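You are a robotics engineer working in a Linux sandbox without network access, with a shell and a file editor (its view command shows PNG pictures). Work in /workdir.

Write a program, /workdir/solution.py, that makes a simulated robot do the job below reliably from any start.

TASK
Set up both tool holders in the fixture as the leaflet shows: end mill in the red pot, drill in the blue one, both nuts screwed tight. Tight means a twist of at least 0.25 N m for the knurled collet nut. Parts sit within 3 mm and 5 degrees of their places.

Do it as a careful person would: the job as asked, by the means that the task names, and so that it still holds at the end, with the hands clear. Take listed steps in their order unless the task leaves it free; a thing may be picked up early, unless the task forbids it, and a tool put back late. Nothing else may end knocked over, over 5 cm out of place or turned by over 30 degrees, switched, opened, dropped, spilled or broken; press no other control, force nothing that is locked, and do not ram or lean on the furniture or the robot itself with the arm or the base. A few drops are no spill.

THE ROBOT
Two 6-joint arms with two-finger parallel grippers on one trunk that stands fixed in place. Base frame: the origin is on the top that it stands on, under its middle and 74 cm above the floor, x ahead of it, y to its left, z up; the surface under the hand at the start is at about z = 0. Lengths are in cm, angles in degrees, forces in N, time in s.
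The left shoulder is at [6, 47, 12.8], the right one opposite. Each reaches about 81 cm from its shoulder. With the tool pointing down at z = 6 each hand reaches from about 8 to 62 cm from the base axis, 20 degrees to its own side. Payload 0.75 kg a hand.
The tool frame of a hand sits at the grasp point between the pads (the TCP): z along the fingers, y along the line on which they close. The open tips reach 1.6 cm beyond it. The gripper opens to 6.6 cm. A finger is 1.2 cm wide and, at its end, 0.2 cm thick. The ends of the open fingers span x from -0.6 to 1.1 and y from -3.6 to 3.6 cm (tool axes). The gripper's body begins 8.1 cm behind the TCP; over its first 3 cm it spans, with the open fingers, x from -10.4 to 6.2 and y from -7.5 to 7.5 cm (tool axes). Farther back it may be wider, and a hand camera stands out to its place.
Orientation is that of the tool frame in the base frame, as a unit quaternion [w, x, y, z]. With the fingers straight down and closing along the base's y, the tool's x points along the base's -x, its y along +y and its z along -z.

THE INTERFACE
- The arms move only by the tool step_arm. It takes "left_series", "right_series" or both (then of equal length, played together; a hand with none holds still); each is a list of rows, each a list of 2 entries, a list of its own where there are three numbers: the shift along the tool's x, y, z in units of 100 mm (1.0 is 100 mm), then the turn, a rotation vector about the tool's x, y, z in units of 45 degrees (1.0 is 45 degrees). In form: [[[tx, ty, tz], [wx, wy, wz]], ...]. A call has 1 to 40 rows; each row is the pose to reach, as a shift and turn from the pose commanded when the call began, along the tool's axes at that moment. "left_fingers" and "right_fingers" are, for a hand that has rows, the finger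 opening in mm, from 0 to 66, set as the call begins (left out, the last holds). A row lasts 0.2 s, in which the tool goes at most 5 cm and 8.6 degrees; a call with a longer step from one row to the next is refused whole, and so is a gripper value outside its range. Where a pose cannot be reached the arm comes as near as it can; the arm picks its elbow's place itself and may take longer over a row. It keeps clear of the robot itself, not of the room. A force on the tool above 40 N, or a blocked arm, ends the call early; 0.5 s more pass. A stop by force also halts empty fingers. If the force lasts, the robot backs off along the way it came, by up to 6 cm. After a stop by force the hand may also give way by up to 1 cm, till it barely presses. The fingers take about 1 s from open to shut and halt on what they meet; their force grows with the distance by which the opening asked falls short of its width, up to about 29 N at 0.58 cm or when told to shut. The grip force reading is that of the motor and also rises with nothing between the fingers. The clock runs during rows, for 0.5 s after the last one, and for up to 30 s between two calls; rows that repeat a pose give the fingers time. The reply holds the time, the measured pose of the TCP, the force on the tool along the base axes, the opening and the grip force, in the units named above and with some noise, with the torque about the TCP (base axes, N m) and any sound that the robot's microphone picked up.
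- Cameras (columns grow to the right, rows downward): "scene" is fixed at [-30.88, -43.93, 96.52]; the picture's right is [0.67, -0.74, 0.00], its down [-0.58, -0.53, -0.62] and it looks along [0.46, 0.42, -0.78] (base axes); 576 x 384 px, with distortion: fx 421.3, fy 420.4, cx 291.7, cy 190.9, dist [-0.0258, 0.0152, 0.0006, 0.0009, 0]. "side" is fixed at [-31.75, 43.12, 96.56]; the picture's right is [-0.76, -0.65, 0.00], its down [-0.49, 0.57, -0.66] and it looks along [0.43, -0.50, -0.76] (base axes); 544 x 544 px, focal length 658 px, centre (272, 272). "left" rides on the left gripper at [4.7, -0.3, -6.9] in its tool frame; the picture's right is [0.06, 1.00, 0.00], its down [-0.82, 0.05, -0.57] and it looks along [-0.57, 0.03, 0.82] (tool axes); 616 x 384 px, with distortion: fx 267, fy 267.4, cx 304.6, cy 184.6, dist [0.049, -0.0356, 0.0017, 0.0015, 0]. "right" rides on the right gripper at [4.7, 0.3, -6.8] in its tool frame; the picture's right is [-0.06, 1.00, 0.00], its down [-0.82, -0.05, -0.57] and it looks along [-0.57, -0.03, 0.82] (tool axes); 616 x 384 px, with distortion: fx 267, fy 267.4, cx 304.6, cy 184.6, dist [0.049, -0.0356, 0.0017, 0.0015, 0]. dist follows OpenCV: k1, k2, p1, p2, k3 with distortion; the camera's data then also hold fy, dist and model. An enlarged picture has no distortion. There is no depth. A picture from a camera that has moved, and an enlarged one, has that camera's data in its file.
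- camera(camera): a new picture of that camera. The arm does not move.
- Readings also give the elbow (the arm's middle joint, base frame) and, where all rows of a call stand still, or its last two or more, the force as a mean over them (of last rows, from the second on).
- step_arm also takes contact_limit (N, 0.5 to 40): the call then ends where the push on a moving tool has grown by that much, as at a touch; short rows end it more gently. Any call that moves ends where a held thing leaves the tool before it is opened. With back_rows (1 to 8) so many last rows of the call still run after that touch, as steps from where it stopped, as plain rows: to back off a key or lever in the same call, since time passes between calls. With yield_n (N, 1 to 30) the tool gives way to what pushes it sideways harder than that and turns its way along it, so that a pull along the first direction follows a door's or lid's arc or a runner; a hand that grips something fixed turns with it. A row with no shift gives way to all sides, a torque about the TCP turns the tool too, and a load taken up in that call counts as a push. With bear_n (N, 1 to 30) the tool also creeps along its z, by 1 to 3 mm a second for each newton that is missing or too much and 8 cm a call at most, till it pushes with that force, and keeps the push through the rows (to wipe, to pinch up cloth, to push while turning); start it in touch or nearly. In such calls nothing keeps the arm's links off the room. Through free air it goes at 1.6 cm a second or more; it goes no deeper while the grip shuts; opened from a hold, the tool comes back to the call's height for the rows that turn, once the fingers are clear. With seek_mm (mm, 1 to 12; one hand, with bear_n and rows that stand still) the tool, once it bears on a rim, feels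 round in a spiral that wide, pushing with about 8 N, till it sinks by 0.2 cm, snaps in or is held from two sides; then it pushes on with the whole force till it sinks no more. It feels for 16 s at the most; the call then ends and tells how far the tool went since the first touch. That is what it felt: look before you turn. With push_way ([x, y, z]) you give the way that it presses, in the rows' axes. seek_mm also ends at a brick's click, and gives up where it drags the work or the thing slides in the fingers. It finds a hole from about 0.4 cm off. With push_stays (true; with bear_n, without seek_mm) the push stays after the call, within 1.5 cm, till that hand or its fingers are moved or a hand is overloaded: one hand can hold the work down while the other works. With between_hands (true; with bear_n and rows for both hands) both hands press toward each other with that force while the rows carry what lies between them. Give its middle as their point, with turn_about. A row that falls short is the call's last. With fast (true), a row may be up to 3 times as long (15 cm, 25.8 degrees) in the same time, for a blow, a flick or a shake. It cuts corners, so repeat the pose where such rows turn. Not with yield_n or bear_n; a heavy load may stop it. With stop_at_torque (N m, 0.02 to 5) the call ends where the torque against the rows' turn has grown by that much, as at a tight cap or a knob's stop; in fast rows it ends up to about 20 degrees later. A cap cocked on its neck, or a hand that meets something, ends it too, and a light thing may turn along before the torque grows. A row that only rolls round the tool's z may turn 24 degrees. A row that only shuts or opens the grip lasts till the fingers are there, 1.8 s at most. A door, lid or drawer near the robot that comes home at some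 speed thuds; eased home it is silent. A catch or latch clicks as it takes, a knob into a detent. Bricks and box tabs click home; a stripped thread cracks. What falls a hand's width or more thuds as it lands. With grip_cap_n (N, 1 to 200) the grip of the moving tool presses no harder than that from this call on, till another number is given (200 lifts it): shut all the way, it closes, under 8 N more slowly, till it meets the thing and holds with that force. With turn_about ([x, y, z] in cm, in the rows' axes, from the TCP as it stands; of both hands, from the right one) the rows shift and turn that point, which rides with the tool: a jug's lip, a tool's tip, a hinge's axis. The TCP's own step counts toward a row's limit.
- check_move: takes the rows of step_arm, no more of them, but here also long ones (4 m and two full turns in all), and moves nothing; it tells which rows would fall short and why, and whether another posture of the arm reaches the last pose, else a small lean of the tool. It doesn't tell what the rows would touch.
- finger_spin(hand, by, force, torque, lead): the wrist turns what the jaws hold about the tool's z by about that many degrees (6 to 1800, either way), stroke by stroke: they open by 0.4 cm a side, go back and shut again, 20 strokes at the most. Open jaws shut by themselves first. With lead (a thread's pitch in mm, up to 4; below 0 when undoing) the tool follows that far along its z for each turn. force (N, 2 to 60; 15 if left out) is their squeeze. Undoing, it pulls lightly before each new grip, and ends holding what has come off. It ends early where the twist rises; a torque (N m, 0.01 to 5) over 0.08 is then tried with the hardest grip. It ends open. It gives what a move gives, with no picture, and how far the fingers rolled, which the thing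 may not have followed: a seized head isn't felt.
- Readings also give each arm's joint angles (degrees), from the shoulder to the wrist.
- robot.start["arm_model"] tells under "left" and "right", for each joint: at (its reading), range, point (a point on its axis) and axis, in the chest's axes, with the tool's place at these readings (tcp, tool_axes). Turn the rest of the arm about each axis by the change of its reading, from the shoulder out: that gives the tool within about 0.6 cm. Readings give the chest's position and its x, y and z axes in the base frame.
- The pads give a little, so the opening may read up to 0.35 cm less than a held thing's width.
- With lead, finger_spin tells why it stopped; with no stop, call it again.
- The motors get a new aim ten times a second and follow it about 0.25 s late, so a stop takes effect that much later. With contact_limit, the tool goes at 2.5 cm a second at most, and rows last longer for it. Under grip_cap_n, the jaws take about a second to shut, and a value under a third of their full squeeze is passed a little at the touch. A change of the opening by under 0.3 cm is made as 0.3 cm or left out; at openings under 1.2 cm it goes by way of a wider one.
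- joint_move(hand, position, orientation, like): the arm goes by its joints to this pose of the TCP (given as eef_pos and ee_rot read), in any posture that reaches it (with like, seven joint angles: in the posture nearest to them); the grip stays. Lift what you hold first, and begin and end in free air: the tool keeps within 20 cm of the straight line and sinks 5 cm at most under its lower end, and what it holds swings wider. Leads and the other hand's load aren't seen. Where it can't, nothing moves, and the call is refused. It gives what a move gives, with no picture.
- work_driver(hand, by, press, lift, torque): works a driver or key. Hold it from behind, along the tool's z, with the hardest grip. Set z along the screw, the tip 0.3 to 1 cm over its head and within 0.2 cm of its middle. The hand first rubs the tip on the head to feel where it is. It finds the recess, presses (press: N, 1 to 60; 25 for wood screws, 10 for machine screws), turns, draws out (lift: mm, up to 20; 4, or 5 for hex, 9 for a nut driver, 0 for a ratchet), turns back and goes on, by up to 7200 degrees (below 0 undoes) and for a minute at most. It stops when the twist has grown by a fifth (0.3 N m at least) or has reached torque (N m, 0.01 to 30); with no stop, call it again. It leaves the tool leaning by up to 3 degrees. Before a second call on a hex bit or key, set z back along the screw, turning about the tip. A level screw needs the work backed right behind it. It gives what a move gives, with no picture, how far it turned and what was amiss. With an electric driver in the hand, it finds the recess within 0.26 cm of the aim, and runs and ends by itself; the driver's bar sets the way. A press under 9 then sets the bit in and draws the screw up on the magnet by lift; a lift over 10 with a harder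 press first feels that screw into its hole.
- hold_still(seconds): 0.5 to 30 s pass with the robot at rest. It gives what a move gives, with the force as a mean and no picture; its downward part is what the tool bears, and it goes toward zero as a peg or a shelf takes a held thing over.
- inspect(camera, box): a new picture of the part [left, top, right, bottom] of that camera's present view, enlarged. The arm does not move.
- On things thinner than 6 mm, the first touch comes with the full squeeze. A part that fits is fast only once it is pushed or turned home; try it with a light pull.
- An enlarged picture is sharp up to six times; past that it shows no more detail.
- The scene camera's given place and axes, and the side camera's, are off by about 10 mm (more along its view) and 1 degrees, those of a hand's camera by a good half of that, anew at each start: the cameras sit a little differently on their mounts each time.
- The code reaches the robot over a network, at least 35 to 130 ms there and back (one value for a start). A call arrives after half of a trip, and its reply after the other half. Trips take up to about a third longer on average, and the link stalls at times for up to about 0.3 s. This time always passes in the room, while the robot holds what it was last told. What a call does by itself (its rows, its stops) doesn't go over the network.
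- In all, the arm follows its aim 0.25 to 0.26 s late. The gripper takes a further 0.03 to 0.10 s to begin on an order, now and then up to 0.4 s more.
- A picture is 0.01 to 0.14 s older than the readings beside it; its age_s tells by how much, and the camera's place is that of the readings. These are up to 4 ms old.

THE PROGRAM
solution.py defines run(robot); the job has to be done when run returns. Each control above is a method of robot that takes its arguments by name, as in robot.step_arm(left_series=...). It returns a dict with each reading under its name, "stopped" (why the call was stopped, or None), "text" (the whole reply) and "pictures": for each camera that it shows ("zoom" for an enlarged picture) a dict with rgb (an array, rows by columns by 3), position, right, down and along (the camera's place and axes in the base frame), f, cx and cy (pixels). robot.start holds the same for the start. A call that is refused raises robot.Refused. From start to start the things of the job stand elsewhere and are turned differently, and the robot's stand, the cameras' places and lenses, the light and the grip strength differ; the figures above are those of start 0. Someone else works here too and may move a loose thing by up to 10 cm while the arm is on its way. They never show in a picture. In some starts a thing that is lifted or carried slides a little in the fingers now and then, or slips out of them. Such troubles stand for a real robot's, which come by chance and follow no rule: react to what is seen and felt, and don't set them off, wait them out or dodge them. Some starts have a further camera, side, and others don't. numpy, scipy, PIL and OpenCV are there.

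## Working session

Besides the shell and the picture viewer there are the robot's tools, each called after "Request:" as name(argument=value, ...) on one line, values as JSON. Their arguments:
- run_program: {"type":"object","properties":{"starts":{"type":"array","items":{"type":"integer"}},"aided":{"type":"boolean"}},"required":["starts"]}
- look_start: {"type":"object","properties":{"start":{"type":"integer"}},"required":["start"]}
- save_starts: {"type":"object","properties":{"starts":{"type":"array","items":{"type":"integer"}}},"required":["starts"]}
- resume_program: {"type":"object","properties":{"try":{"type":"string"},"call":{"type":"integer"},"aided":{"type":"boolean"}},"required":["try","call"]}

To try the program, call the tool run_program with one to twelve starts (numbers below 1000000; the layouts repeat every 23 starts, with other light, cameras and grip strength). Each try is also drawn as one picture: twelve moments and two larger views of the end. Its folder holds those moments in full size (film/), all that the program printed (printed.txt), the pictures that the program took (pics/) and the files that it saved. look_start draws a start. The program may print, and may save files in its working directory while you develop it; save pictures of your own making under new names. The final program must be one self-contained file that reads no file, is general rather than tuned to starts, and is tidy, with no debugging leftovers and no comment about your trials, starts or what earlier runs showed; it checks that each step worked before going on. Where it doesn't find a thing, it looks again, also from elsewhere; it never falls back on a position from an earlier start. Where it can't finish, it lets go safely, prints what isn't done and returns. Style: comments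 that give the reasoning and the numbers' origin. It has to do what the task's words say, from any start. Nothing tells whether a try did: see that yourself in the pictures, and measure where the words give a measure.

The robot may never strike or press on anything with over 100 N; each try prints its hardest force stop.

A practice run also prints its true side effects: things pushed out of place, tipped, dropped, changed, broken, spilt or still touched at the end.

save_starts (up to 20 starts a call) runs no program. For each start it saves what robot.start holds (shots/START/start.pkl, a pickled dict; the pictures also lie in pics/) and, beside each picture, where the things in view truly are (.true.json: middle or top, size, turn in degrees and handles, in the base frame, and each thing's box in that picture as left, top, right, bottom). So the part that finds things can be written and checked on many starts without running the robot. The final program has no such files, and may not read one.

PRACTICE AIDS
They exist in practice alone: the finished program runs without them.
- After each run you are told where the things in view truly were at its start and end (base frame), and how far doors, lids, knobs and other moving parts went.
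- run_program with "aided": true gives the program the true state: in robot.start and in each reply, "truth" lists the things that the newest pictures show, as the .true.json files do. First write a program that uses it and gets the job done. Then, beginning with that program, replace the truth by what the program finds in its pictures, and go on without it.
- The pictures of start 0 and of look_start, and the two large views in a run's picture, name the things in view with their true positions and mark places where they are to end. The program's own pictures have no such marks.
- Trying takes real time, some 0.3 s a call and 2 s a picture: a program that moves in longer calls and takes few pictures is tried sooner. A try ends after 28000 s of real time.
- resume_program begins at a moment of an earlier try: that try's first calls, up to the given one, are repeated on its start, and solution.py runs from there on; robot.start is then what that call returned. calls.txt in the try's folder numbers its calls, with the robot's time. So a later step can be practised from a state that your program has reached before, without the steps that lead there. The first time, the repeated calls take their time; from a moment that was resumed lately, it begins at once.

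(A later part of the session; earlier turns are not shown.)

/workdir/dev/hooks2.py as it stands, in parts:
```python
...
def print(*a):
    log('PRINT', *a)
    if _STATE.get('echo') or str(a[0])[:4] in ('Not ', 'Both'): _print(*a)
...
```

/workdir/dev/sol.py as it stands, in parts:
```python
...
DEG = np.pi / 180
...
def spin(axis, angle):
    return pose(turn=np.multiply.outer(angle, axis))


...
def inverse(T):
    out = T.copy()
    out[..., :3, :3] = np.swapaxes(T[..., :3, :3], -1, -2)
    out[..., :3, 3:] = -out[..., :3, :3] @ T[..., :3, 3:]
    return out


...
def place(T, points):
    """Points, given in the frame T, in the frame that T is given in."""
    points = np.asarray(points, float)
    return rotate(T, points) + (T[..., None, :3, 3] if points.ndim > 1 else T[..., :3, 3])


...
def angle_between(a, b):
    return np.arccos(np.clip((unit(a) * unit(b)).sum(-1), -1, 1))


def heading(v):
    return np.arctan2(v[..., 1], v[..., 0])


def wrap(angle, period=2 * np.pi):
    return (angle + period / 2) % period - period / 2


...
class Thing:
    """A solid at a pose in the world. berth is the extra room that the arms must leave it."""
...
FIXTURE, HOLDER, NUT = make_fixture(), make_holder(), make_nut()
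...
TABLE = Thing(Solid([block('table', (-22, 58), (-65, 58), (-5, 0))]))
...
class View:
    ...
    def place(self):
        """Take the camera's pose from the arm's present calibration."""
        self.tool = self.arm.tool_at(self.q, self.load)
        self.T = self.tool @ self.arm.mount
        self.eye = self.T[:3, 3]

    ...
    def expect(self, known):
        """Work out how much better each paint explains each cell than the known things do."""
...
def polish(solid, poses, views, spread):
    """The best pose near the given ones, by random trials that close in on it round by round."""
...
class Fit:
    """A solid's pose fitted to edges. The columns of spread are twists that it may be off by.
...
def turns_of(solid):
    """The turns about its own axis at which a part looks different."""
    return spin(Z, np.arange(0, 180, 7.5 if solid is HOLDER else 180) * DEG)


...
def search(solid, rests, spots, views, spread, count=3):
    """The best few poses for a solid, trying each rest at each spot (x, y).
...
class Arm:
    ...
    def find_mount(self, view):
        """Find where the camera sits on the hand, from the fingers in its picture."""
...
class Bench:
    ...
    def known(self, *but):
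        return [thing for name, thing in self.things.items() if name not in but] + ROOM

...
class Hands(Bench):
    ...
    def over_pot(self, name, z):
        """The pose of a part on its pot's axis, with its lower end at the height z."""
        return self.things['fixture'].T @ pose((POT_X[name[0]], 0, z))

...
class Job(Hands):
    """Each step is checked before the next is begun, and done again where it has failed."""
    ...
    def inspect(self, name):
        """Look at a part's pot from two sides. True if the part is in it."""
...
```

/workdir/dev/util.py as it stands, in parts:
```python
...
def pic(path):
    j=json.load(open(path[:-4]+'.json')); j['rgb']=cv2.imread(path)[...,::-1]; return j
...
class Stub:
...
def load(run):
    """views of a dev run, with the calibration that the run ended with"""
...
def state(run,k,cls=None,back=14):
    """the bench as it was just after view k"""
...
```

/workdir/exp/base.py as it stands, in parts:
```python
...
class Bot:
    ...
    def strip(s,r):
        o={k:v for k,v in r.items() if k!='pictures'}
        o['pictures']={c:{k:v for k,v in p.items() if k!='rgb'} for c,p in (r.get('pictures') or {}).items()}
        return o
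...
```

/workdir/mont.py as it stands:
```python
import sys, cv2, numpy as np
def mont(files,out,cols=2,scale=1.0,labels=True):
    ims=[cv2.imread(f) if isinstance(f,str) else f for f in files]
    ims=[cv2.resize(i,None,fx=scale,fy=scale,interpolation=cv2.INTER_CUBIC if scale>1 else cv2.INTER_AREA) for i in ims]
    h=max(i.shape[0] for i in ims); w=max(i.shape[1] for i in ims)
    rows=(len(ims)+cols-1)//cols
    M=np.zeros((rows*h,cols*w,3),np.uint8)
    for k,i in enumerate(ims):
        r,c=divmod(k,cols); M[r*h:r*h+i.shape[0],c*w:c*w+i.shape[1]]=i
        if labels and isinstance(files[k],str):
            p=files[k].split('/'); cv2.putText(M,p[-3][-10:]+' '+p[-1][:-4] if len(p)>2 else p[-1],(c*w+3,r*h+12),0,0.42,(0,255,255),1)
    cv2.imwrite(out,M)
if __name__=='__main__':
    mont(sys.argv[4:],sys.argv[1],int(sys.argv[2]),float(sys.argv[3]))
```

```bash
cd /workdir; cat dev/hooks2.py | cut -c1-330; python3 - <<'E'
import re,numpy as np
for l in open('/tmp/ins.txt'):
    m=re.search(r'(True|False) \[(.*?)\] tilt (\S+) yaw (\S+) .*TRUE foot (\S+) off (\S+) tilt (\S+) yaw (\S+) fix \[.*\] (\S+)',l)
    w=lambda a:(a+90)%180-90
    z=float(m[2].split()[2])
    if float(m[5])>2.1 and (z<2.6 or z>2.85 or abs(w(float(m[4])-float(m[8])))>6): print(l.strip()[:120])
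print(sorted(abs(w(float(re.search(r'yaw (\S+)',l)[1]))) for l in open('/tmp/ins.txt') if 'TRUE foot 1.9' in l or 'TRUE foot 2.0' in l))
E
```

```text
def _P(T): return f'{T[:3,3]} tilt {angle_between(T[:3,2],Z)/DEG:.1f}'
def _trace(cls, name, show):
    f = getattr(cls, name)
    def g(s, *a, **k):
        r = f(s, *a, **k)
        try: log(name, show(s, r, *a, **k))
        except Exception as e: log(name, 'show failed', repr(e))
        return r
    setattr(cls, name, g)
def _grip(g): return f'foot {g[:3,3]} slant {np.arctan2(-g[0,2],-g[2,2])/DEG:.1f} side {np.arcsin(g[1,2])/DEG:.1f}'
_trace(Hands, 'choose', lambda s, g, n, d: f'{n} {d} ' + ('None' if g is None else f'{g.arm.side} {tuple(g.hold)[:3]} open {g.opening:.1f} {_grip(g.grip)}'))
_trace(Hands, 'confirm', lambda s, r, v, n: f"{r} {_P(s.things[n].T)} {_STATE['fit']} {_truth_near(s, n)}")
_trace(Hands, 'measure', lambda s, r, a, n, *x: f"{_grip(s.held[n])} | {_P(s.things[n].T)} alike {len(s.alike)}{'*' if s.alike[-1] is r else ''} w {a.opening} {_truth_near(s, n)}")
_trace(Hands, 'lower', lambda s, r, a, by, *x: f"{by:.2f} short {r:.2f} tcp {a.tool[:3,3]} F {a.reply[a.side+'_ft_force']}")
_trace(Arm, 'settle', lambda a, r, p, t, *x: f"{r:.2f} miss {t-place(a.tool,p)} n {_STATE.pop('nudges',0)}")
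_trace(Arm, 'nudge', lambda a, r, by: (_STATE.update(nudges=_STATE.get('nudges',0)+1), f'  go by {by/DEG} way {a.way} tcp {a.tool[:3,3]}')[1])
_trace(Bench, 'shift_fixture', lambda s, r, T: f"{T[:2,3]} {heading(T[:3,0])/DEG:.1f} TRUE {truth_of('fixture')}")
_trace(Bench, 'find', lambda s, r, n: f"{n} {s.things[n].middle} {_P(s.things[n].T)}")
_trace(Hands, 'put_down', lambda s, r, a, n: f"{n} {_P(s.things[n].T)}")
_trace(Job, 'turning_plan', lambda s, r, n, h, e, sw: f"room {r[0]:.1f} sweep {sw/DEG:.0f}")
_trace(Arm, 'fingers', lambda a, r, *x: f"{np.round(x,1)} -> {a.opening} {a.reply[a.side+'_grasp_force']} z {a.tool[2,3]:.2f}")
def _word(n): return {'holder': 'holder', 'collet': n[0] + ' collet', 'cutter': {'red': 'mill', 'blue': 'drill'}[n[0]], 'nut': 'nut'}[n[1]]
def _truth_near(s, n):
    c = truth_of(_word(n))
    if not c: return ''
    t = min(c, key=lambda t: np.linalg.norm(t[0] - s.things[n].middle))
    return f"TRUE d {t[0] - s.things[n].middle} tilt {t[1]}"
def _truth_in(s, n):
    tr = _STATE['views'][-1]['truth']
    if not tr: return ''
    fx = [t for t in tr if 'fixture' in t['name']]; c = [t for t in tr if _word(n) in t['name']]
    if not c or not fx: return 'not in truth'
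    p = s.over_pot(n, 0)[:3, 3]
    t = min(c, key=lambda t: np.linalg.norm(np.array(t['centre'][:2]) - p[:2]))
    return f"TRUE foot {t['centre'][2] - KINDS[n].solid.middle[2]:.1f} off {np.linalg.norm(np.array(t['centre'][:2]) - p[:2]):.1f} tilt {t['tilt']} yaw {wrap(t['yaw'] - fx[0]['yaw'], 180):.0f} fix {fx[0]['centre'][:2]} {fx[0]['yaw']}"
_agree = agreement
def agreement(*a):
    _STATE['agree'] = _agree(*a); return _STATE['agree']
def _insp(s, r, n):
    T = inverse(s.over_pot(n, 0)) @ s.things[n].T
    return f"{n} {r} {_P(T)} yaw {wrap(heading(T[:3,0]),np.pi)/DEG:.0f} {_STATE['fit']} ag {_STATE.pop('agree', 9):.2f} {_truth_in(s, n)}"
_trace(Job, 'inspect', _insp)
def _rolled(a, r, an, *x, **k):
    t = ''
    if _STATE.get('roll_truth') and an > 0:
        reply = a.reply; a.robot.camera(camera='scene'); p = a.tool[:3, 3]
        t = [(x['centre'], x['tilt'], x['yaw']) for x in _STATE['last_truth'] or () if 'fixture' in x['name'] or 'nut' in x['name'] and np.linalg.norm(x['centre'] - p) < 4]
    return f"{an/DEG:.0f} twist {r:.2f} lag {(a.aim[5]-a.q[5])/DEG:.1f} tcp {a.tool[:3,3]} roll {a.q[5]/DEG:.1f} w {a.opening} {a.reply[a.side+'_grasp_force']} F {np.array(a.reply[a.side+'_ft_force']).round()} {t}"
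_trace(Arm, 'roll', _rolled)
def print(*a):
    log('PRINT', *a)
    if _STATE.get('echo') or str(a[0])[:4] in ('Not ', 'Both'): _print(*a)
_follow = Arm.follow
def _arm_follow(s, path, speed=20.0, free=True, **k):
    r = _follow(s, path, speed, free, **k); e = s.tool[:3, 3] - s.tool_at(np.asarray(path)[-1], s.load)[:3, 3]
    log('  go', s.side[0], 'v', speed, 'tcp', s.tool[:3, 3], 'err', e, 'dq', (s.q - np.asarray(path)[-1]) / DEG, 'F', np.array(s.reply[s.side + '_ft_force']).round(), 'M', s.reply[s.side + '_moment'][2])
    return r
Arm.follow = _arm_follow
def _after(cls, name):
    f = getattr(cls, name)
    def g(s, *a, **k):
        r = f(s, *a, **k); _STATE['views'][-1]['after'] = _snap(s); _STATE['views'][-1]['held'] = dict(s.held); return r
    setattr(cls, name, g)
for _n in ('confirm', 'measure', 'inspect'): _after(Job, _n)
def checkpoint(b, label):
    arms = {a.side: {k: v for k, v in a.__dict__.items() if k not in ('robot', 'first_view')} for a in (b.left, b.right)}
    for d in arms.values(): d['reply'] = {k: v for k, v in d['reply'].items() if k != 'pictures'}
    _pk.dump(dict(arms=arms, things=_snap(b), held=b.held, n=_STATE['n'], active=b.active.side, first={r['side']: r for r in _STATE['views'][:2]},
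                  grasp=b.grasp and b.grasp._replace(arm=b.grasp.arm.side)._asdict() | dict(hold=tuple(b.grasp.hold))), open(f'cp_{label}.pkl', 'wb'))
    log('CHECKPOINT', label, 'call', _STATE['n'])
def restore(robot, run, label):
    C = _pk.load(open(f'/workdir/runs/{run}/cp_{label}.pkl', 'rb'))
    pics = {k: dict(r['meta'], rgb=cv2.imdecode(r['png'], 1)) for k, r in C['first'].items()}
    robot.start = dict(robot.start, pictures=pics); b = Job(robot); _STATE['n'] = C['n']
    for a in (b.left, b.right): a.__dict__.update(C['arms'][a.side]); a.first_view.__dict__.pop('cover', None)
    b.things = {k: Thing(FIXTURE if k == 'fixture' else KINDS[k].solid, T) for k, T in C['things'].items()}
    b.held, b.active = C['held'], getattr(b, C['active'])
    if C['grasp']: g = C['grasp']; b.grasp = Grasp(getattr(b, g['arm']), Hold(*g['hold']), g['grip'], g['opening'])
    return b
def truth_of(word):
    return [(np.array(t['centre']), t['tilt'], t['yaw']) for t in _STATE['views'][-1]['truth'] or () if word in t['name']]
_install = Job.install
def _job_install(s, n):
    checkpoint(s, n[0] + '_' + n[1]); _install(s, n)
Job.install = _job_install
b True [-0.47 -0.25 1.96] tilt 4.9 yaw -14 (0.54, 345, 0.13) ag 0.64 TRUE foot 2.7 off 0.9 tilt 4 yaw -4 fix [13.1, -4.4
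b True [-0.12 -0.03 2.52] tilt 1.4 yaw 32 (0.56, 442, 0.07) ag 0.58 TRUE foot 2.8 off 0.4 tilt 0 yaw 32 fix [13.0, -4.0]
r True [-0.4 -0.08 2.04] tilt 3.3 yaw 10 (0.58, 428, 0.25) ag 0.74 TRUE foot 2.7 off 0.4 tilt 4 yaw 5 fix [13.0, -4.0] -
b False [-0.11 0.18 3.21] tilt 0.8 yaw -4 (0.59, 468, 0.2) ag 0.63 TRUE foot 2.7 off 0.2 tilt 4 yaw 4 fix [13.0, -4.0] -
r True [0.07 0.32 2.86] tilt 0.9 yaw -85 (0.62, 464, 0.32) ag 0.48 TRUE foot 2.8 off 0.2 tilt 0 yaw -84 fix [18.3, -3.6]
b True [-0.03 0.03 2.59] tilt 0.7 yaw -65 (0.63, 457, 0.06) ag 0.85 TRUE foot 2.8 off 0.4 tilt 0 yaw -64 fix [13.0, -4.0
r True [-0.03 0.01 2.55] tilt 0.1 yaw 60 (0.69, 461, 0.05) ag 0.77 TRUE foot 2.8 off 0.2 tilt 0 yaw 60 fix [13.0, -4.0] 
b True [-0.24 -0.1 2.9 ] tilt 1.1 yaw -42 (0.58, 444, 0.2) ag 0.63 TRUE foot 2.8 off 0.1 tilt 0 yaw -41 fix [13.0, -4.0]
r True [0.19 0.08 1.94] tilt 2.6 yaw 12 (0.52, 432, 0.13) ag 0.76 TRUE foot 2.7 off 0.1 tilt 4 yaw 3 fix [13.0, -4.0] -9
r True [-0.34 -0.23 2.58] tilt 4.4 yaw -3 (0.68, 447, 0.24) ag 9.00 TRUE foot 2.7 off 0.3 tilt 4 yaw -3 fix [13.0, -4.0]
[0.0, 0.0, 0.0, 0.0, 0.0, 0.0, 0.0, 0.0, 0.0, 0.0, 0.0, 0.0, 0.0, 0.0, 0.0, 0.0, 0.0, 0.0, 0.0, 0.0, 0.0, 0.0, 0.0, 0.0, 0.0, 0.0, 0.0, 0.0, 0.0, 0.0, 0.0, 0.0, 0.0, 0.0, 1.0, 1.0, 1.0, 1.0, 1.0, 1.0, 1.0, 1.0, 1.0, 1.0, 1.0, 1.0, 1.0, 1.0, 1.0, 1.0, 1.0, 1.0, 1.0, 1.0, 1.0, 1.0, 2.0, 2.0, 7.0]
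```

```bash
cd /workdir/dev; cat > t78.py <<'E'
from util import *
st=pickle.load(open('/workdir/shots/21/start.pkl','rb'))
P='/workdir/runs/039_start21/pics/'
rb=Stub(st); j=Job(rb); a=j.right
print(a.find_mount(a.first_view))
fs=sorted(f for f in os.listdir(P) if f.endswith('right.png') and not f.startswith('000'))
def look(f):
    rb.next=pic(P+f); a.opening=6.6; v=j.look(a); print(f,v.anchored,end='; '); return v
for f in fs[:4]: look(f)
F=j.things['fixture'].T; print(F[:3,3],heading(F[:3,0])/DEG)
j.things['red','holder']=Thing(HOLDER,j.over_pot(('red',),2.7))
V1=[look(f) for f in ('066_right.png','068_right.png')]
j.things['red','holder']=Thing(HOLDER,j.over_pot(('red',),1.8))
V2=[look(f) for f in ('088_right.png','090_right.png')]
n=('blue','holder'); j.things[n]=Thing(HOLDER,j.over_pot(n,2.7))
V3=[look(f) for f in ('136_right.png','138_right.png')]
print()
j.look_down_on=lambda name: V3
for k in range(6):
    j.things[n]=Thing(HOLDER,j.over_pot(n,2.7)); t=time.time(); r=j.inspect(n); T=inverse(j.over_pot(n,0))@j.things[n].T
    f=Fit(HOLDER,j.things[n].T,V3,j.known(n),np.diag([0.15, 0.15, 0.1, 0.03, 0.03, 0.06]),(2,))
    print(r,T[:3,3],'tilt %.1f yaw %.0f'%(angle_between(T[:3,2],Z)/DEG,wrap(heading(T[:3,0]),np.pi)/DEG),f.support,f.count,'%.1fs'%(time.time()-t))
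sp=np.diag([0.15, 0.15, 0.1, 0.03, 0.03, 0.06])
for z in (1.8,2.25,2.7):
    print(z)
    for yaw in np.arange(0,180,7.5):
        f=Fit(HOLDER,j.over_pot(n,z)@spin(Z,yaw*DEG),V3,j.known(n),sp,(4,2,2)); T=inverse(j.over_pot(n,0))@f.T
        print('%d:%.0f(%.2f,z%.1f)'%(yaw,f.count*(f.support-.35),f.support,T[2,3]),end=' ')
    print()
E
python3 t78.py
```

```text
True
003_right.png True; 006_right.png True; 008_right.png True; 011_right.png True; [15.47 -3.62  0.  ] 102.73119413803524
066_right.png True; 068_right.png True; 088_right.png True; 090_right.png True; 136_right.png True; 138_right.png True; 
True [-0.13  0.17  2.66] tilt 0.4 yaw 38 0.7394209354120267 449 1.3s
True [-0.12  0.16  2.64] tilt 0.5 yaw 38 0.7393258426966293 445 0.8s
True [-0.22  0.19  2.54] tilt 1.0 yaw 37 0.704954954954955 444 0.8s
True [-0.41  0.32  2.17] tilt 2.3 yaw 43 0.5964912280701754 456 0.8s
True [-0.09  0.15  2.64] tilt 0.3 yaw 39 0.7454954954954955 444 0.8s
True [-0.22  0.18  2.58] tilt 1.0 yaw 38 0.7213483146067415 445 0.9s
1.8
0:81(0.53,z1.8) 7:77(0.52,z1.8) 15:42(0.44,z1.8) 22:65(0.50,z1.8) 30:82(0.54,z1.8) 37:96(0.57,z1.8) 45:93(0.55,z1.8) 52:87(0.54,z1.8) 60:55(0.47,z1.8) 67:58(0.48,z1.8) 75:69(0.50,z1.8) 82:68(0.50,z1.8) 90:59(0.48,z1.8) 97:65(0.49,z1.9) 105:70(0.50,z1.8) 112:54(0.46,z1.8) 120:58(0.48,z1.8) 127:73(0.51,z1.8) 135:41(0.44,z1.8) 142:58(0.49,z1.8) 150:62(0.50,z1.8) 157:56(0.48,z1.8) 165:71(0.51,z1.8) 172:75(0.52,z1.8) 
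2.25
0:62(0.48,z2.2) 7:40(0.44,z2.2) 15:25(0.41,z2.2) 22:31(0.42,z2.2) 30:32(0.42,z2.2) 37:76(0.52,z2.3) 45:57(0.47,z2.2) 52:61(0.48,z2.3) 60:37(0.43,z2.2) 67:30(0.42,z2.2) 75:30(0.42,z2.2) 82:56(0.47,z2.3) 90:40(0.43,z2.2) 97:46(0.45,z2.3) 105:42(0.44,z2.2) 112:59(0.48,z2.2) 120:26(0.41,z2.2) 127:23(0.40,z2.2) 135:25(0.41,z2.2) 142:41(0.44,z2.2) 150:35(0.43,z2.2) 157:41(0.44,z2.3) 165:52(0.46,z2.2) 172:61(0.48,z2.2) 
2.7
0:35(0.42,z2.7) 7:26(0.41,z2.6) 15:7(0.37,z2.6) 22:13(0.38,z2.6) 30:34(0.43,z2.6) 37:57(0.48,z2.6) 45:49(0.46,z2.7) 52:18(0.39,z2.7) 60:26(0.41,z2.6) 67:12(0.38,z2.6) 75:28(0.41,z2.6) 82:27(0.41,z2.6) 90:26(0.41,z2.6) 97:20(0.39,z2.6) 105:9(0.37,z2.6) 112:5(0.36,z2.6) 120:10(0.37,z2.6) 127:25(0.41,z2.6) 135:11(0.37,z2.6) 142:16(0.38,z2.6) 150:19(0.39,z2.7) 157:5(0.36,z2.6) 165:20(0.39,z2.7) 172:32(0.42,z2.6) 
```

```bash
cd /workdir/dev; cat t68.py; cd ..; python3 - <<'E'
import json,glob
calls=[l.split() for l in open('runs/039_start116/calls.txt')]
cam=[c for c in calls if c[3]=='camera']
fs=sorted(f for f in glob.glob('runs/039_start116/pics/*.json') if not f.split('/')[-1].startswith('000'))
for c,f in list(zip(cam,fs))[36:62]:
    j=json.load(open(f)); print(c[0],c[1],f.split('/')[-1],j['position'])
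E
```

```text
# Monte Carlo: which fallen parts can be got at?
from t60 import *
rng=np.random.default_rng(int(sys.argv[1])); part=sys.argv[2]; N=int(sys.argv[3]); res=[]
for run in sys.argv[4:]:
    b,R=load(run); txt=open(f'/workdir/runs/{run}/log.txt').read(); n=int(re.search(r'CHECKPOINT \w+_%s call (\d+)'%part,txt).group(1))
    h,R=state(run,max(i for i,r in enumerate(R['views']) if r['n']<=n),Job); name=('blue',part); solid=KINDS[name].solid; home=h.things[name].middle
    h.done=[k for k in h.things if k in HOLDS and list(SEATS).index(k[1])<list(SEATS).index(part)]; O=h.known(name); keep=dict(h.things)
    for i in range(N):
        while True:
            u=rng.random(); p=home*(1-u)+u*h.over_pot(name,0)[:3,3]+rng.normal(size=3)*5
            tilt=rng.choice({'collet':[82,82,82,180,0],'nut':[0,180,90],'cutter':[90],'holder':[90,76]}[part])*DEG
            T=spin(Z,rng.uniform(0,7))@spin(Y,tilt)@spin(Z,rng.uniform(0,3)); T[:3,3]=p-place(T,solid.middle); T[2,3]+=sunk(solid,T)
            fl=[f for f in (0,1.5,2.08) if min(t.gap(place(pose(f*Z)@T,solid.skin)).min() for t in O)>-0.01]
            if not fl: continue
            T=pose(fl[0]*Z)@T; m=place(T,solid.middle)
            if fl[0] and min(h.things[k].gap(np.array([[m[0],m[1],1.0]]))[0] for k in ('fixture','board'))>0: continue
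            break
        h.things=dict(keep); h.things[name]=Thing(solid,T); moved=0
        while True:
            if h.choose(name,True): r='direct'; break
            apart={o:np.linalg.norm(t.middle-m) for o,t in h.things.items() if o in HOLDS and o not in h.done}
            o=next((o for o in sorted(apart,key=apart.get) if apart[o]<11 and h.choose(o,False)),None)
            if o is None: r='STUCK'; break
            if o==name: r='indirect'; break
            del h.things[o]; moved+=1
        res.append(r+'*'*bool(moved))
        if r=='STUCK': print(run,'stuck',place(inverse(h.things['fixture'].T),m),'world',m,round(tilt/DEG),'axis',rotate(inverse(h.things['fixture'].T),T[:3,2]),flush=True)
print(part,{r:res.count(r) for r in sorted(set(res))})
113 346.8 141_left.json [40.98, 13.75, 24.97]
115 352.4 143_left.json [39.85, 26.29, 14.25]
120 359.8 148_left.json [37.34, 26.74, 10.35]
122 368.7 151_left.json [18.52, 0.86, 25.21]
124 371.9 153_left.json [18.0, 0.72, 25.17]
127 379.3 156_left.json [18.06, 0.87, 17.25]
133 394.8 163_right.json [15.89, -3.43, 29.2]
135 398.9 165_right.json [9.94, -1.85, 29.3]
137 402.2 167_right.json [9.28, 0.25, 28.92]
144 416.2 175_right.json [13.46, -3.88, 22.35]
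162 439.3 194_right.json [15.78, -3.57, 28.1]
164 443.3 196_right.json [9.76, -1.89, 28.08]
166 450.2 198_right.json [8.48, -24.63, 16.55]
177 466.7 210_right.json [3.09, -32.32, 31.29]
179 470.4 212_right.json [4.95, -21.04, 20.53]
181 480.6 214_right.json [15.39, -29.76, 18.16]
185 486.6 218_right.json [15.27, -29.96, 14.27]
187 491.1 221_right.json [20.48, -39.41, 16.25]
193 503.1 227_right.json [21.62, -48.62, 36.99]
195 506.6 229_right.json [29.49, -49.54, 23.68]
197 511.9 231_right.json [16.76, -48.8, 25.18]
199 521.8 234_right.json [19.7, -44.12, 21.84]
201 527.2 236_right.json [29.32, -36.73, 21.41]
203 559.4 239_right.json [24.44, -35.34, 17.91]
207 565.3 243_right.json [24.26, -35.13, 14.9]
209 570.4 245_right.json [12.79, -3.99, 27.05]
```

```bash
cd /workdir; P=runs/039_start116/pics; sed -n 164,182p runs/039_start116/calls.txt | tr '\n' ';'; python3 mont.py /tmp/m.png 2 1.0 $P/198_right.png $P/210_right.png $P/212_right.png $P/214_right.png; cat dev/t60.py | head -30
```

```text
164 443.3 s camera;165 450.1 s step_arm;166 450.2 s camera;167 452.6 s step_arm;168 453.6 s step_arm;169 454.7 s step_arm;170 457.1 s step_arm;171 457.8 s step_arm;172 459.1 s step_arm;173 460.3 s step_arm;174 461.3 s step_arm;175 463.4 s step_arm;176 466.5 s step_arm;177 466.7 s camera;178 470.4 s step_arm;179 470.4 s camera;180 480.6 s step_arm;181 480.6 s camera;182 483.0 s step_arm;# replay of every accepted spot: tumble against the truth
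from util import *
import re
def word(n): return {'holder':'holder','collet':n[0]+' collet','cutter':{'red':'mill','blue':'drill'}[n[0]],'nut':'nut'}[n[1]]
def events(run):
    L=open(f'/workdir/runs/{run}/log.txt').read().split('\n'); views=[]; started=False
    for l in L:
        m=re.search(r'\] look (\d+)',l)
        if m: views=views[-13:]+[int(m.group(1))]
        if re.search(r'\] (confirm|put_down)|slipped out',l): views=[]; started=True
        m=re.search(r"\] find \('(\w+)', '(\w+)'\) \[([^\]]*)\] \[([^\]]*)\] tilt ([\d.]+)",l)
        if m and views: yield (m.group(1),m.group(2)),list(views),np.array(m.group(3).split(),float),np.array(m.group(4).split(),float),started
def setup(run,name,ks,cache={}):
    if run not in cache: cache.clear(); cache[run]=load(run)
    b,R=cache[run]; h=Job(b.left.robot); h.left,h.right=b.left,b.right
    for r in R['views'][2:ks[-1]+1]:
        a=getattr(h,r['side'])
        if 'terms' in r: a.terms,a.mount,a.seat=r['terms'],r['mount'],r['seat']
    r=R['views'][ks[-1]]; nx=R['views'][min(ks[-1]+1,len(R['views'])-1)]
    h.things={n:Thing(FIXTURE if n=='fixture' else KINDS[n].solid,T) for n,T in r['things'].items() if n!=name}
    h.views=[view(h,R['views'][k]) for k in ks]
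    tr=[t for k in ks[::-1] for t in R['views'][k]['truth'] or () if word(name) in t['name']]
    return h,tr
if __name__=='__main__':
  for run in sys.argv[2:]:
    for name,ks,mid,foot,started in events(run):
        if started!=(sys.argv[1]=='late'): continue
        h,tr=setup(run,name,ks); solid,mark,_,_,spread=KINDS[name]
        if not tr: continue
        t=min(tr,key=lambda t:np.linalg.norm(t['centre']-mid))
```

View /tmp/m.png

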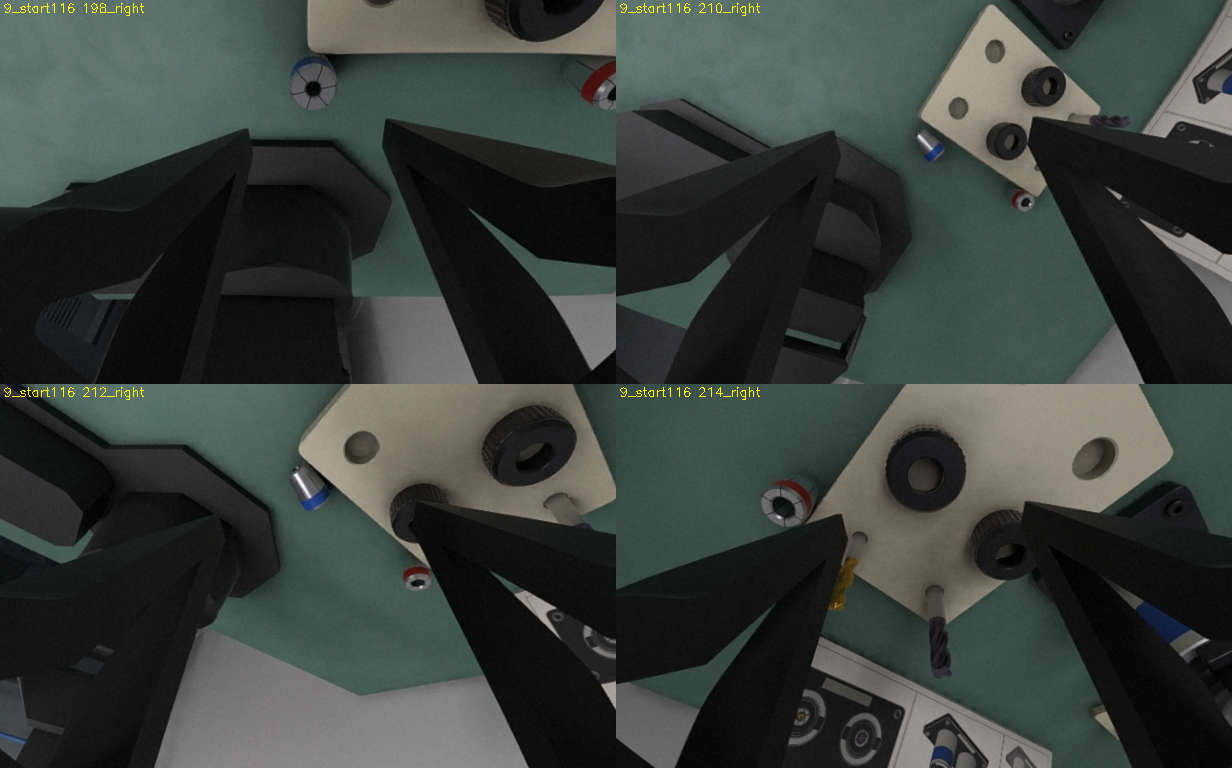

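```bash
cd /workdir/dev; cat > t79.py <<'E'
from util import *
import re
spread=np.diag([0.15, 0.15, 0.1, 0.03, 0.03, 0.06])
merit=lambda fit: fit.count * (fit.support - 0.35)
def new(j,name,views):
    solid=HOLDER; others=j.known(name); best=[]
    for z in (1.9,2.7):
        guess,score=polish(solid,j.over_pot(name,z)@turns_of(solid),views,spread)
        fit=max((Fit(solid, T, views, others, spread, (4, 2, 2)) for T in guess @ turns_of(solid)),key=merit)
        best+=[fit,Fit(solid,polish(solid,fit.T[None],views,spread)[0],views,others,spread,(3,2,2))]
    return best
def rep(j,n,f):
    T=inverse(j.over_pot(n,0))@f.T
    return 'z%.2f t%.1f y%.0f s%.2f'%(T[2,3],angle_between(T[:3,2],Z)/DEG,wrap(heading(T[:3,0]),np.pi)/DEG,f.support)
if __name__=='__main__':
  runs=sorted(os.path.basename(d) for d in glob.glob('/workdir/runs/03[13456]_*'))[int(sys.argv[1])::2]
  for run in runs:
    ks=[]
    for l in open(f'/workdir/runs/{run}/log.txt'):
        m=re.search(r'\] look (\d+)',l)
        if m: ks.append(int(m[1]))
        m=re.search(r"inspect \('(\w+)', 'holder'\).*TRUE foot (\S+) off (\S+) tilt (\S+) yaw (\S+)",l)
        if m and (float(m[2])>2.1 or ks[-1]%3==0):
            n=(m[1],'holder'); j,R=state(run,ks[-1],Job,2); views=j.views
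            j.things[n]=Thing(HOLDER,j.over_pot(n,2.7))
            for v in views: v.place(); v.expect([TABLE]+j.known(n))
            fs=new(j,n,views); f=max(fs,key=merit)
            print(run[:3],run[9:],n[0][0],'TRUE',m[2],m[4],m[5],'|',rep(j,n,f),'|',[round(merit(x)) for x in fs],flush=True)
E
(timeout 500 python3 t79.py 0 > /tmp/a0.txt &  timeout 500 python3 t79.py 1 > /tmp/a1.txt; wait); cat /tmp/a0.txt /tmp/a1.txt | sort -k5,5 -k6,6 | awk '{print}' | cut -c1-100 | head -90
```

```text
031 23 b TRUE 1.9 0 0 | z1.81 t0.7 y0 s0.74 | [174, 180, 122, 161]
031 25 r TRUE 1.9 0 1 | z1.83 t0.4 y1 s0.80 | [190, 190, 130, 164]
033 25 r TRUE 1.9 0 0 | z1.86 t0.5 y-1 s0.77 | [178, 175, 94, 133]
033 36 r TRUE 1.9 0 0 | z1.82 t0.5 y1 s0.69 | [154, 144, 83, 144]
033 39 r TRUE 1.9 0 0 | z1.91 t0.8 y-1 s0.82 | [197, 191, 117, 217]
033 40 b TRUE 1.9 0 0 | z1.78 t0.3 y-1 s0.73 | [174, 159, 87, 160]
034 60 r TRUE 1.9 0 0 | z1.82 t0.1 y0 s0.77 | [183, 188, 171, 164]
034 64 r TRUE 1.9 0 0 | z1.84 t0.3 y0 s0.80 | [203, 206, 141, 201]
035 52 r TRUE 1.9 0 0 | z1.82 t0.2 y0 s0.81 | [206, 201, 194, 189]
035 53 r TRUE 1.9 0 0 | z1.87 t0.6 y-0 s0.77 | [184, 185, 89, 186]
035 58 b TRUE 1.9 0 0 | z1.76 t0.2 y-0 s0.76 | [183, 186, 110, 181]
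035 58 r TRUE 1.9 0 0 | z1.86 t0.3 y0 s0.80 | [201, 207, 167, 203]
035 64 b TRUE 1.9 0 0 | z1.81 t0.5 y-0 s0.78 | [196, 198, 96, 195]
036 78 b TRUE 1.9 0 0 | z1.95 t0.7 y-0 s0.74 | [168, 174, 102, 183]
036 79 b TRUE 1.9 0 0 | z1.86 t0.8 y-0 s0.76 | [193, 189, 122, 183]
036 88 b TRUE 1.9 0 1 | z1.88 t0.6 y-0 s0.72 | [164, 160, 141, 155]
031 25 b TRUE 2.7 4 -4 | z2.62 t3.5 y-5 s0.73 | [91, 104, 141, 136]
034 65 r TRUE 2.7 4 5 | z2.60 t3.9 y4 s0.76 | [103, 167, 162, 177]
035 64 r TRUE 2.7 4 -3 | z2.60 t4.4 y-3 s0.78 | [165, 173, 204, 202]
036 78 b TRUE 2.7 4 4 | z2.49 t4.4 y4 s0.76 | [201, 198, 199, 188]
036 78 b TRUE 2.7 4 4 | z2.55 t4.2 y4 s0.77 | [195, 201, 198, 184]
036 88 r TRUE 2.7 4 3 | z2.62 t3.6 y2 s0.67 | [83, 93, 125, 106]
031 23 r TRUE 2.8 0 -31 | z2.69 t0.3 y-31 s0.74 | [158, 153, 180, 163]
031 25 r TRUE 2.8 0 88 | z2.74 t0.7 y89 s0.65 | [94, 103, 122, 127]
031 29 b TRUE 2.8 0 60 | z2.68 t0.3 y59 s0.74 | [123, 183, 180, 174]
031 29 r TRUE 2.8 0 -69 | z2.70 t0.3 y-69 s0.75 | [169, 187, 186, 186]
031 30 b TRUE 2.8 0 -72 | z2.75 t0.6 y-72 s0.78 | [98, 166, 205, 201]
031 30 r TRUE 2.8 0 21 | z2.69 t0.6 y20 s0.75 | [91, 183, 185, 187]
031 32 b TRUE 2.8 0 -65 | z2.68 t0.4 y-64 s0.75 | [78, 97, 185, 163]
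031 32 r TRUE 2.8 0 -85 | z2.73 t0.5 y-85 s0.74 | [79, 132, 179, 147]
031 33 b TRUE 2.8 0 77 | z2.71 t0.6 y77 s0.75 | [119, 179, 179, 183]
031 33 r TRUE 2.8 0 -84 | z2.75 t0.8 y-84 s0.77 | [91, 184, 184, 190]
033 25 b TRUE 2.8 0 10 | z2.71 t0.3 y10 s0.77 | [99, 103, 184, 185]
033 25 r TRUE 2.8 0 84 | z2.76 t0.5 y84 s0.77 | [103, 145, 179, 182]
033 32 b TRUE 2.8 0 -64 | z2.72 t0.7 y-63 s0.72 | [91, 160, 170, 170]
033 32 r TRUE 2.8 0 -82 | z2.75 t1.4 y-80 s0.68 | [87, 128, 147, 147]
033 35 b TRUE 2.8 0 -60 | z2.67 t0.1 y-60 s0.74 | [134, 173, 179, 183]
033 35 r TRUE 2.8 0 30 | z2.70 t0.3 y30 s0.75 | [124, 151, 185, 186]
033 36 b TRUE 2.8 0 -46 | z2.73 t0.7 y-47 s0.72 | [83, 68, 165, 169]
033 36 r TRUE 2.8 0 -85 | z2.68 t1.2 y-83 s0.71 | [94, 99, 162, 122]
033 39 b TRUE 2.8 0 -65 | z2.75 t0.8 y-65 s0.78 | [134, 179, 214, 209]
033 39 r TRUE 2.8 0 60 | z2.70 t0.3 y61 s0.76 | [141, 183, 188, 194]
033 40 b TRUE 2.8 0 -64 | z2.68 t0.4 y-64 s0.75 | [152, 185, 190, 191]
033 40 r TRUE 2.8 0 -82 | z2.71 t0.3 y-81 s0.74 | [81, 91, 184, 183]
034 47 b TRUE 2.8 0 -74 | z2.68 t0.3 y-74 s0.79 | [119, 200, 203, 195]
034 47 r TRUE 2.8 0 -48 | z2.67 t0.1 y-48 s0.78 | [151, 202, 197, 200]
034 49 b TRUE 2.8 0 25 | z2.60 t0.2 y24 s0.74 | [188, 176, 178, 174]
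034 49 r TRUE 2.8 0 -18 | z2.68 t0.2 y-18 s0.78 | [152, 192, 200, 203]
034 60 b TRUE 2.8 0 59 | z2.72 t0.3 y59 s0.74 | [121, 154, 176, 175]
034 60 r TRUE 2.8 0 55 | z2.72 t0.1 y55 s0.73 | [86, 126, 177, 164]
034 61 b TRUE 2.8 0 32 | z2.76 t0.8 y33 s0.77 | [128, 57, 191, 180]
034 61 r TRUE 2.8 0 -85 | z2.76 t0.2 y-84 s0.77 | [112, 158, 190, 190]
034 64 b TRUE 2.8 0 -90 | z2.73 t0.6 y-89 s0.75 | [105, 140, 186, 185]
034 64 r TRUE 2.8 0 -10 | z2.72 t0.5 y-10 s0.80 | [115, 203, 206, 201]
034 65 b TRUE 2.8 0 -56 | z2.63 t0.4 y-56 s0.74 | [154, 164, 181, 182]
035 52 b TRUE 2.8 0 49 | z2.69 t0.8 y52 s0.73 | [109, 139, 173, 168]
035 52 r TRUE 2.8 0 -81 | z2.69 t0.1 y-82 s0.81 | [149, 208, 213, 208]
035 53 b TRUE 2.8 0 -31 | z2.67 t0.4 y-31 s0.77 | [101, 187, 188, 182]
035 53 r TRUE 2.8 0 -87 | z2.70 t0.4 y-87 s0.77 | [90, 80, 167, 191]
035 56 b TRUE 2.8 0 21 | z2.71 t0.4 y22 s0.67 | [88, 120, 149, 149]
035 56 r TRUE 2.8 0 75 | z2.74 t0.7 y75 s0.76 | [93, 180, 180, 188]
035 58 b TRUE 2.8 0 -90 | z2.66 t0.5 y-90 s0.79 | [161, 197, 203, 203]
035 58 r TRUE 2.8 0 -59 | z2.74 t0.5 y-59 s0.78 | [109, 211, 206, 202]
035 62 b TRUE 2.8 0 -62 | z2.78 t0.7 y-62 s0.72 | [113, 135, 190, 187]
035 62 r TRUE 2.8 0 26 | z2.74 t0.1 y26 s0.77 | [149, 197, 197, 197]
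035 64 b TRUE 2.8 0 -90 | z2.69 t0.4 y-90 s0.78 | [193, 197, 198, 200]
036 78 r TRUE 2.8 0 -60 | z2.72 t0.2 y-60 s0.78 | [162, 211, 213, 211]
036 79 r TRUE 2.8 0 -84 | z2.79 t0.8 y-85 s0.72 | [70, 175, 173, 171]
036 80 b TRUE 2.8 0 71 | z2.67 t0.6 y71 s0.71 | [92, 168, 169, 169]
036 80 r TRUE 2.8 0 79 | z2.67 t0.6 y79 s0.73 | [168, 176, 171, 176]
036 81 b TRUE 2.8 0 -58 | z2.70 t0.3 y-58 s0.77 | [149, 197, 193, 202]
036 81 r TRUE 2.8 0 -35 | z2.69 t0.6 y-35 s0.73 | [97, 160, 179, 178]
036 85 b TRUE 2.8 0 -64 | z2.60 t0.6 y-65 s0.74 | [143, 166, 183, 171]
036 85 r TRUE 2.8 0 60 | z2.47 t0.6 y59 s0.72 | [145, 167, 166, 161]
036 88 b TRUE 2.8 0 -41 | z2.68 t1.3 y-41 s0.62 | [82, 108, 120, 77]
```

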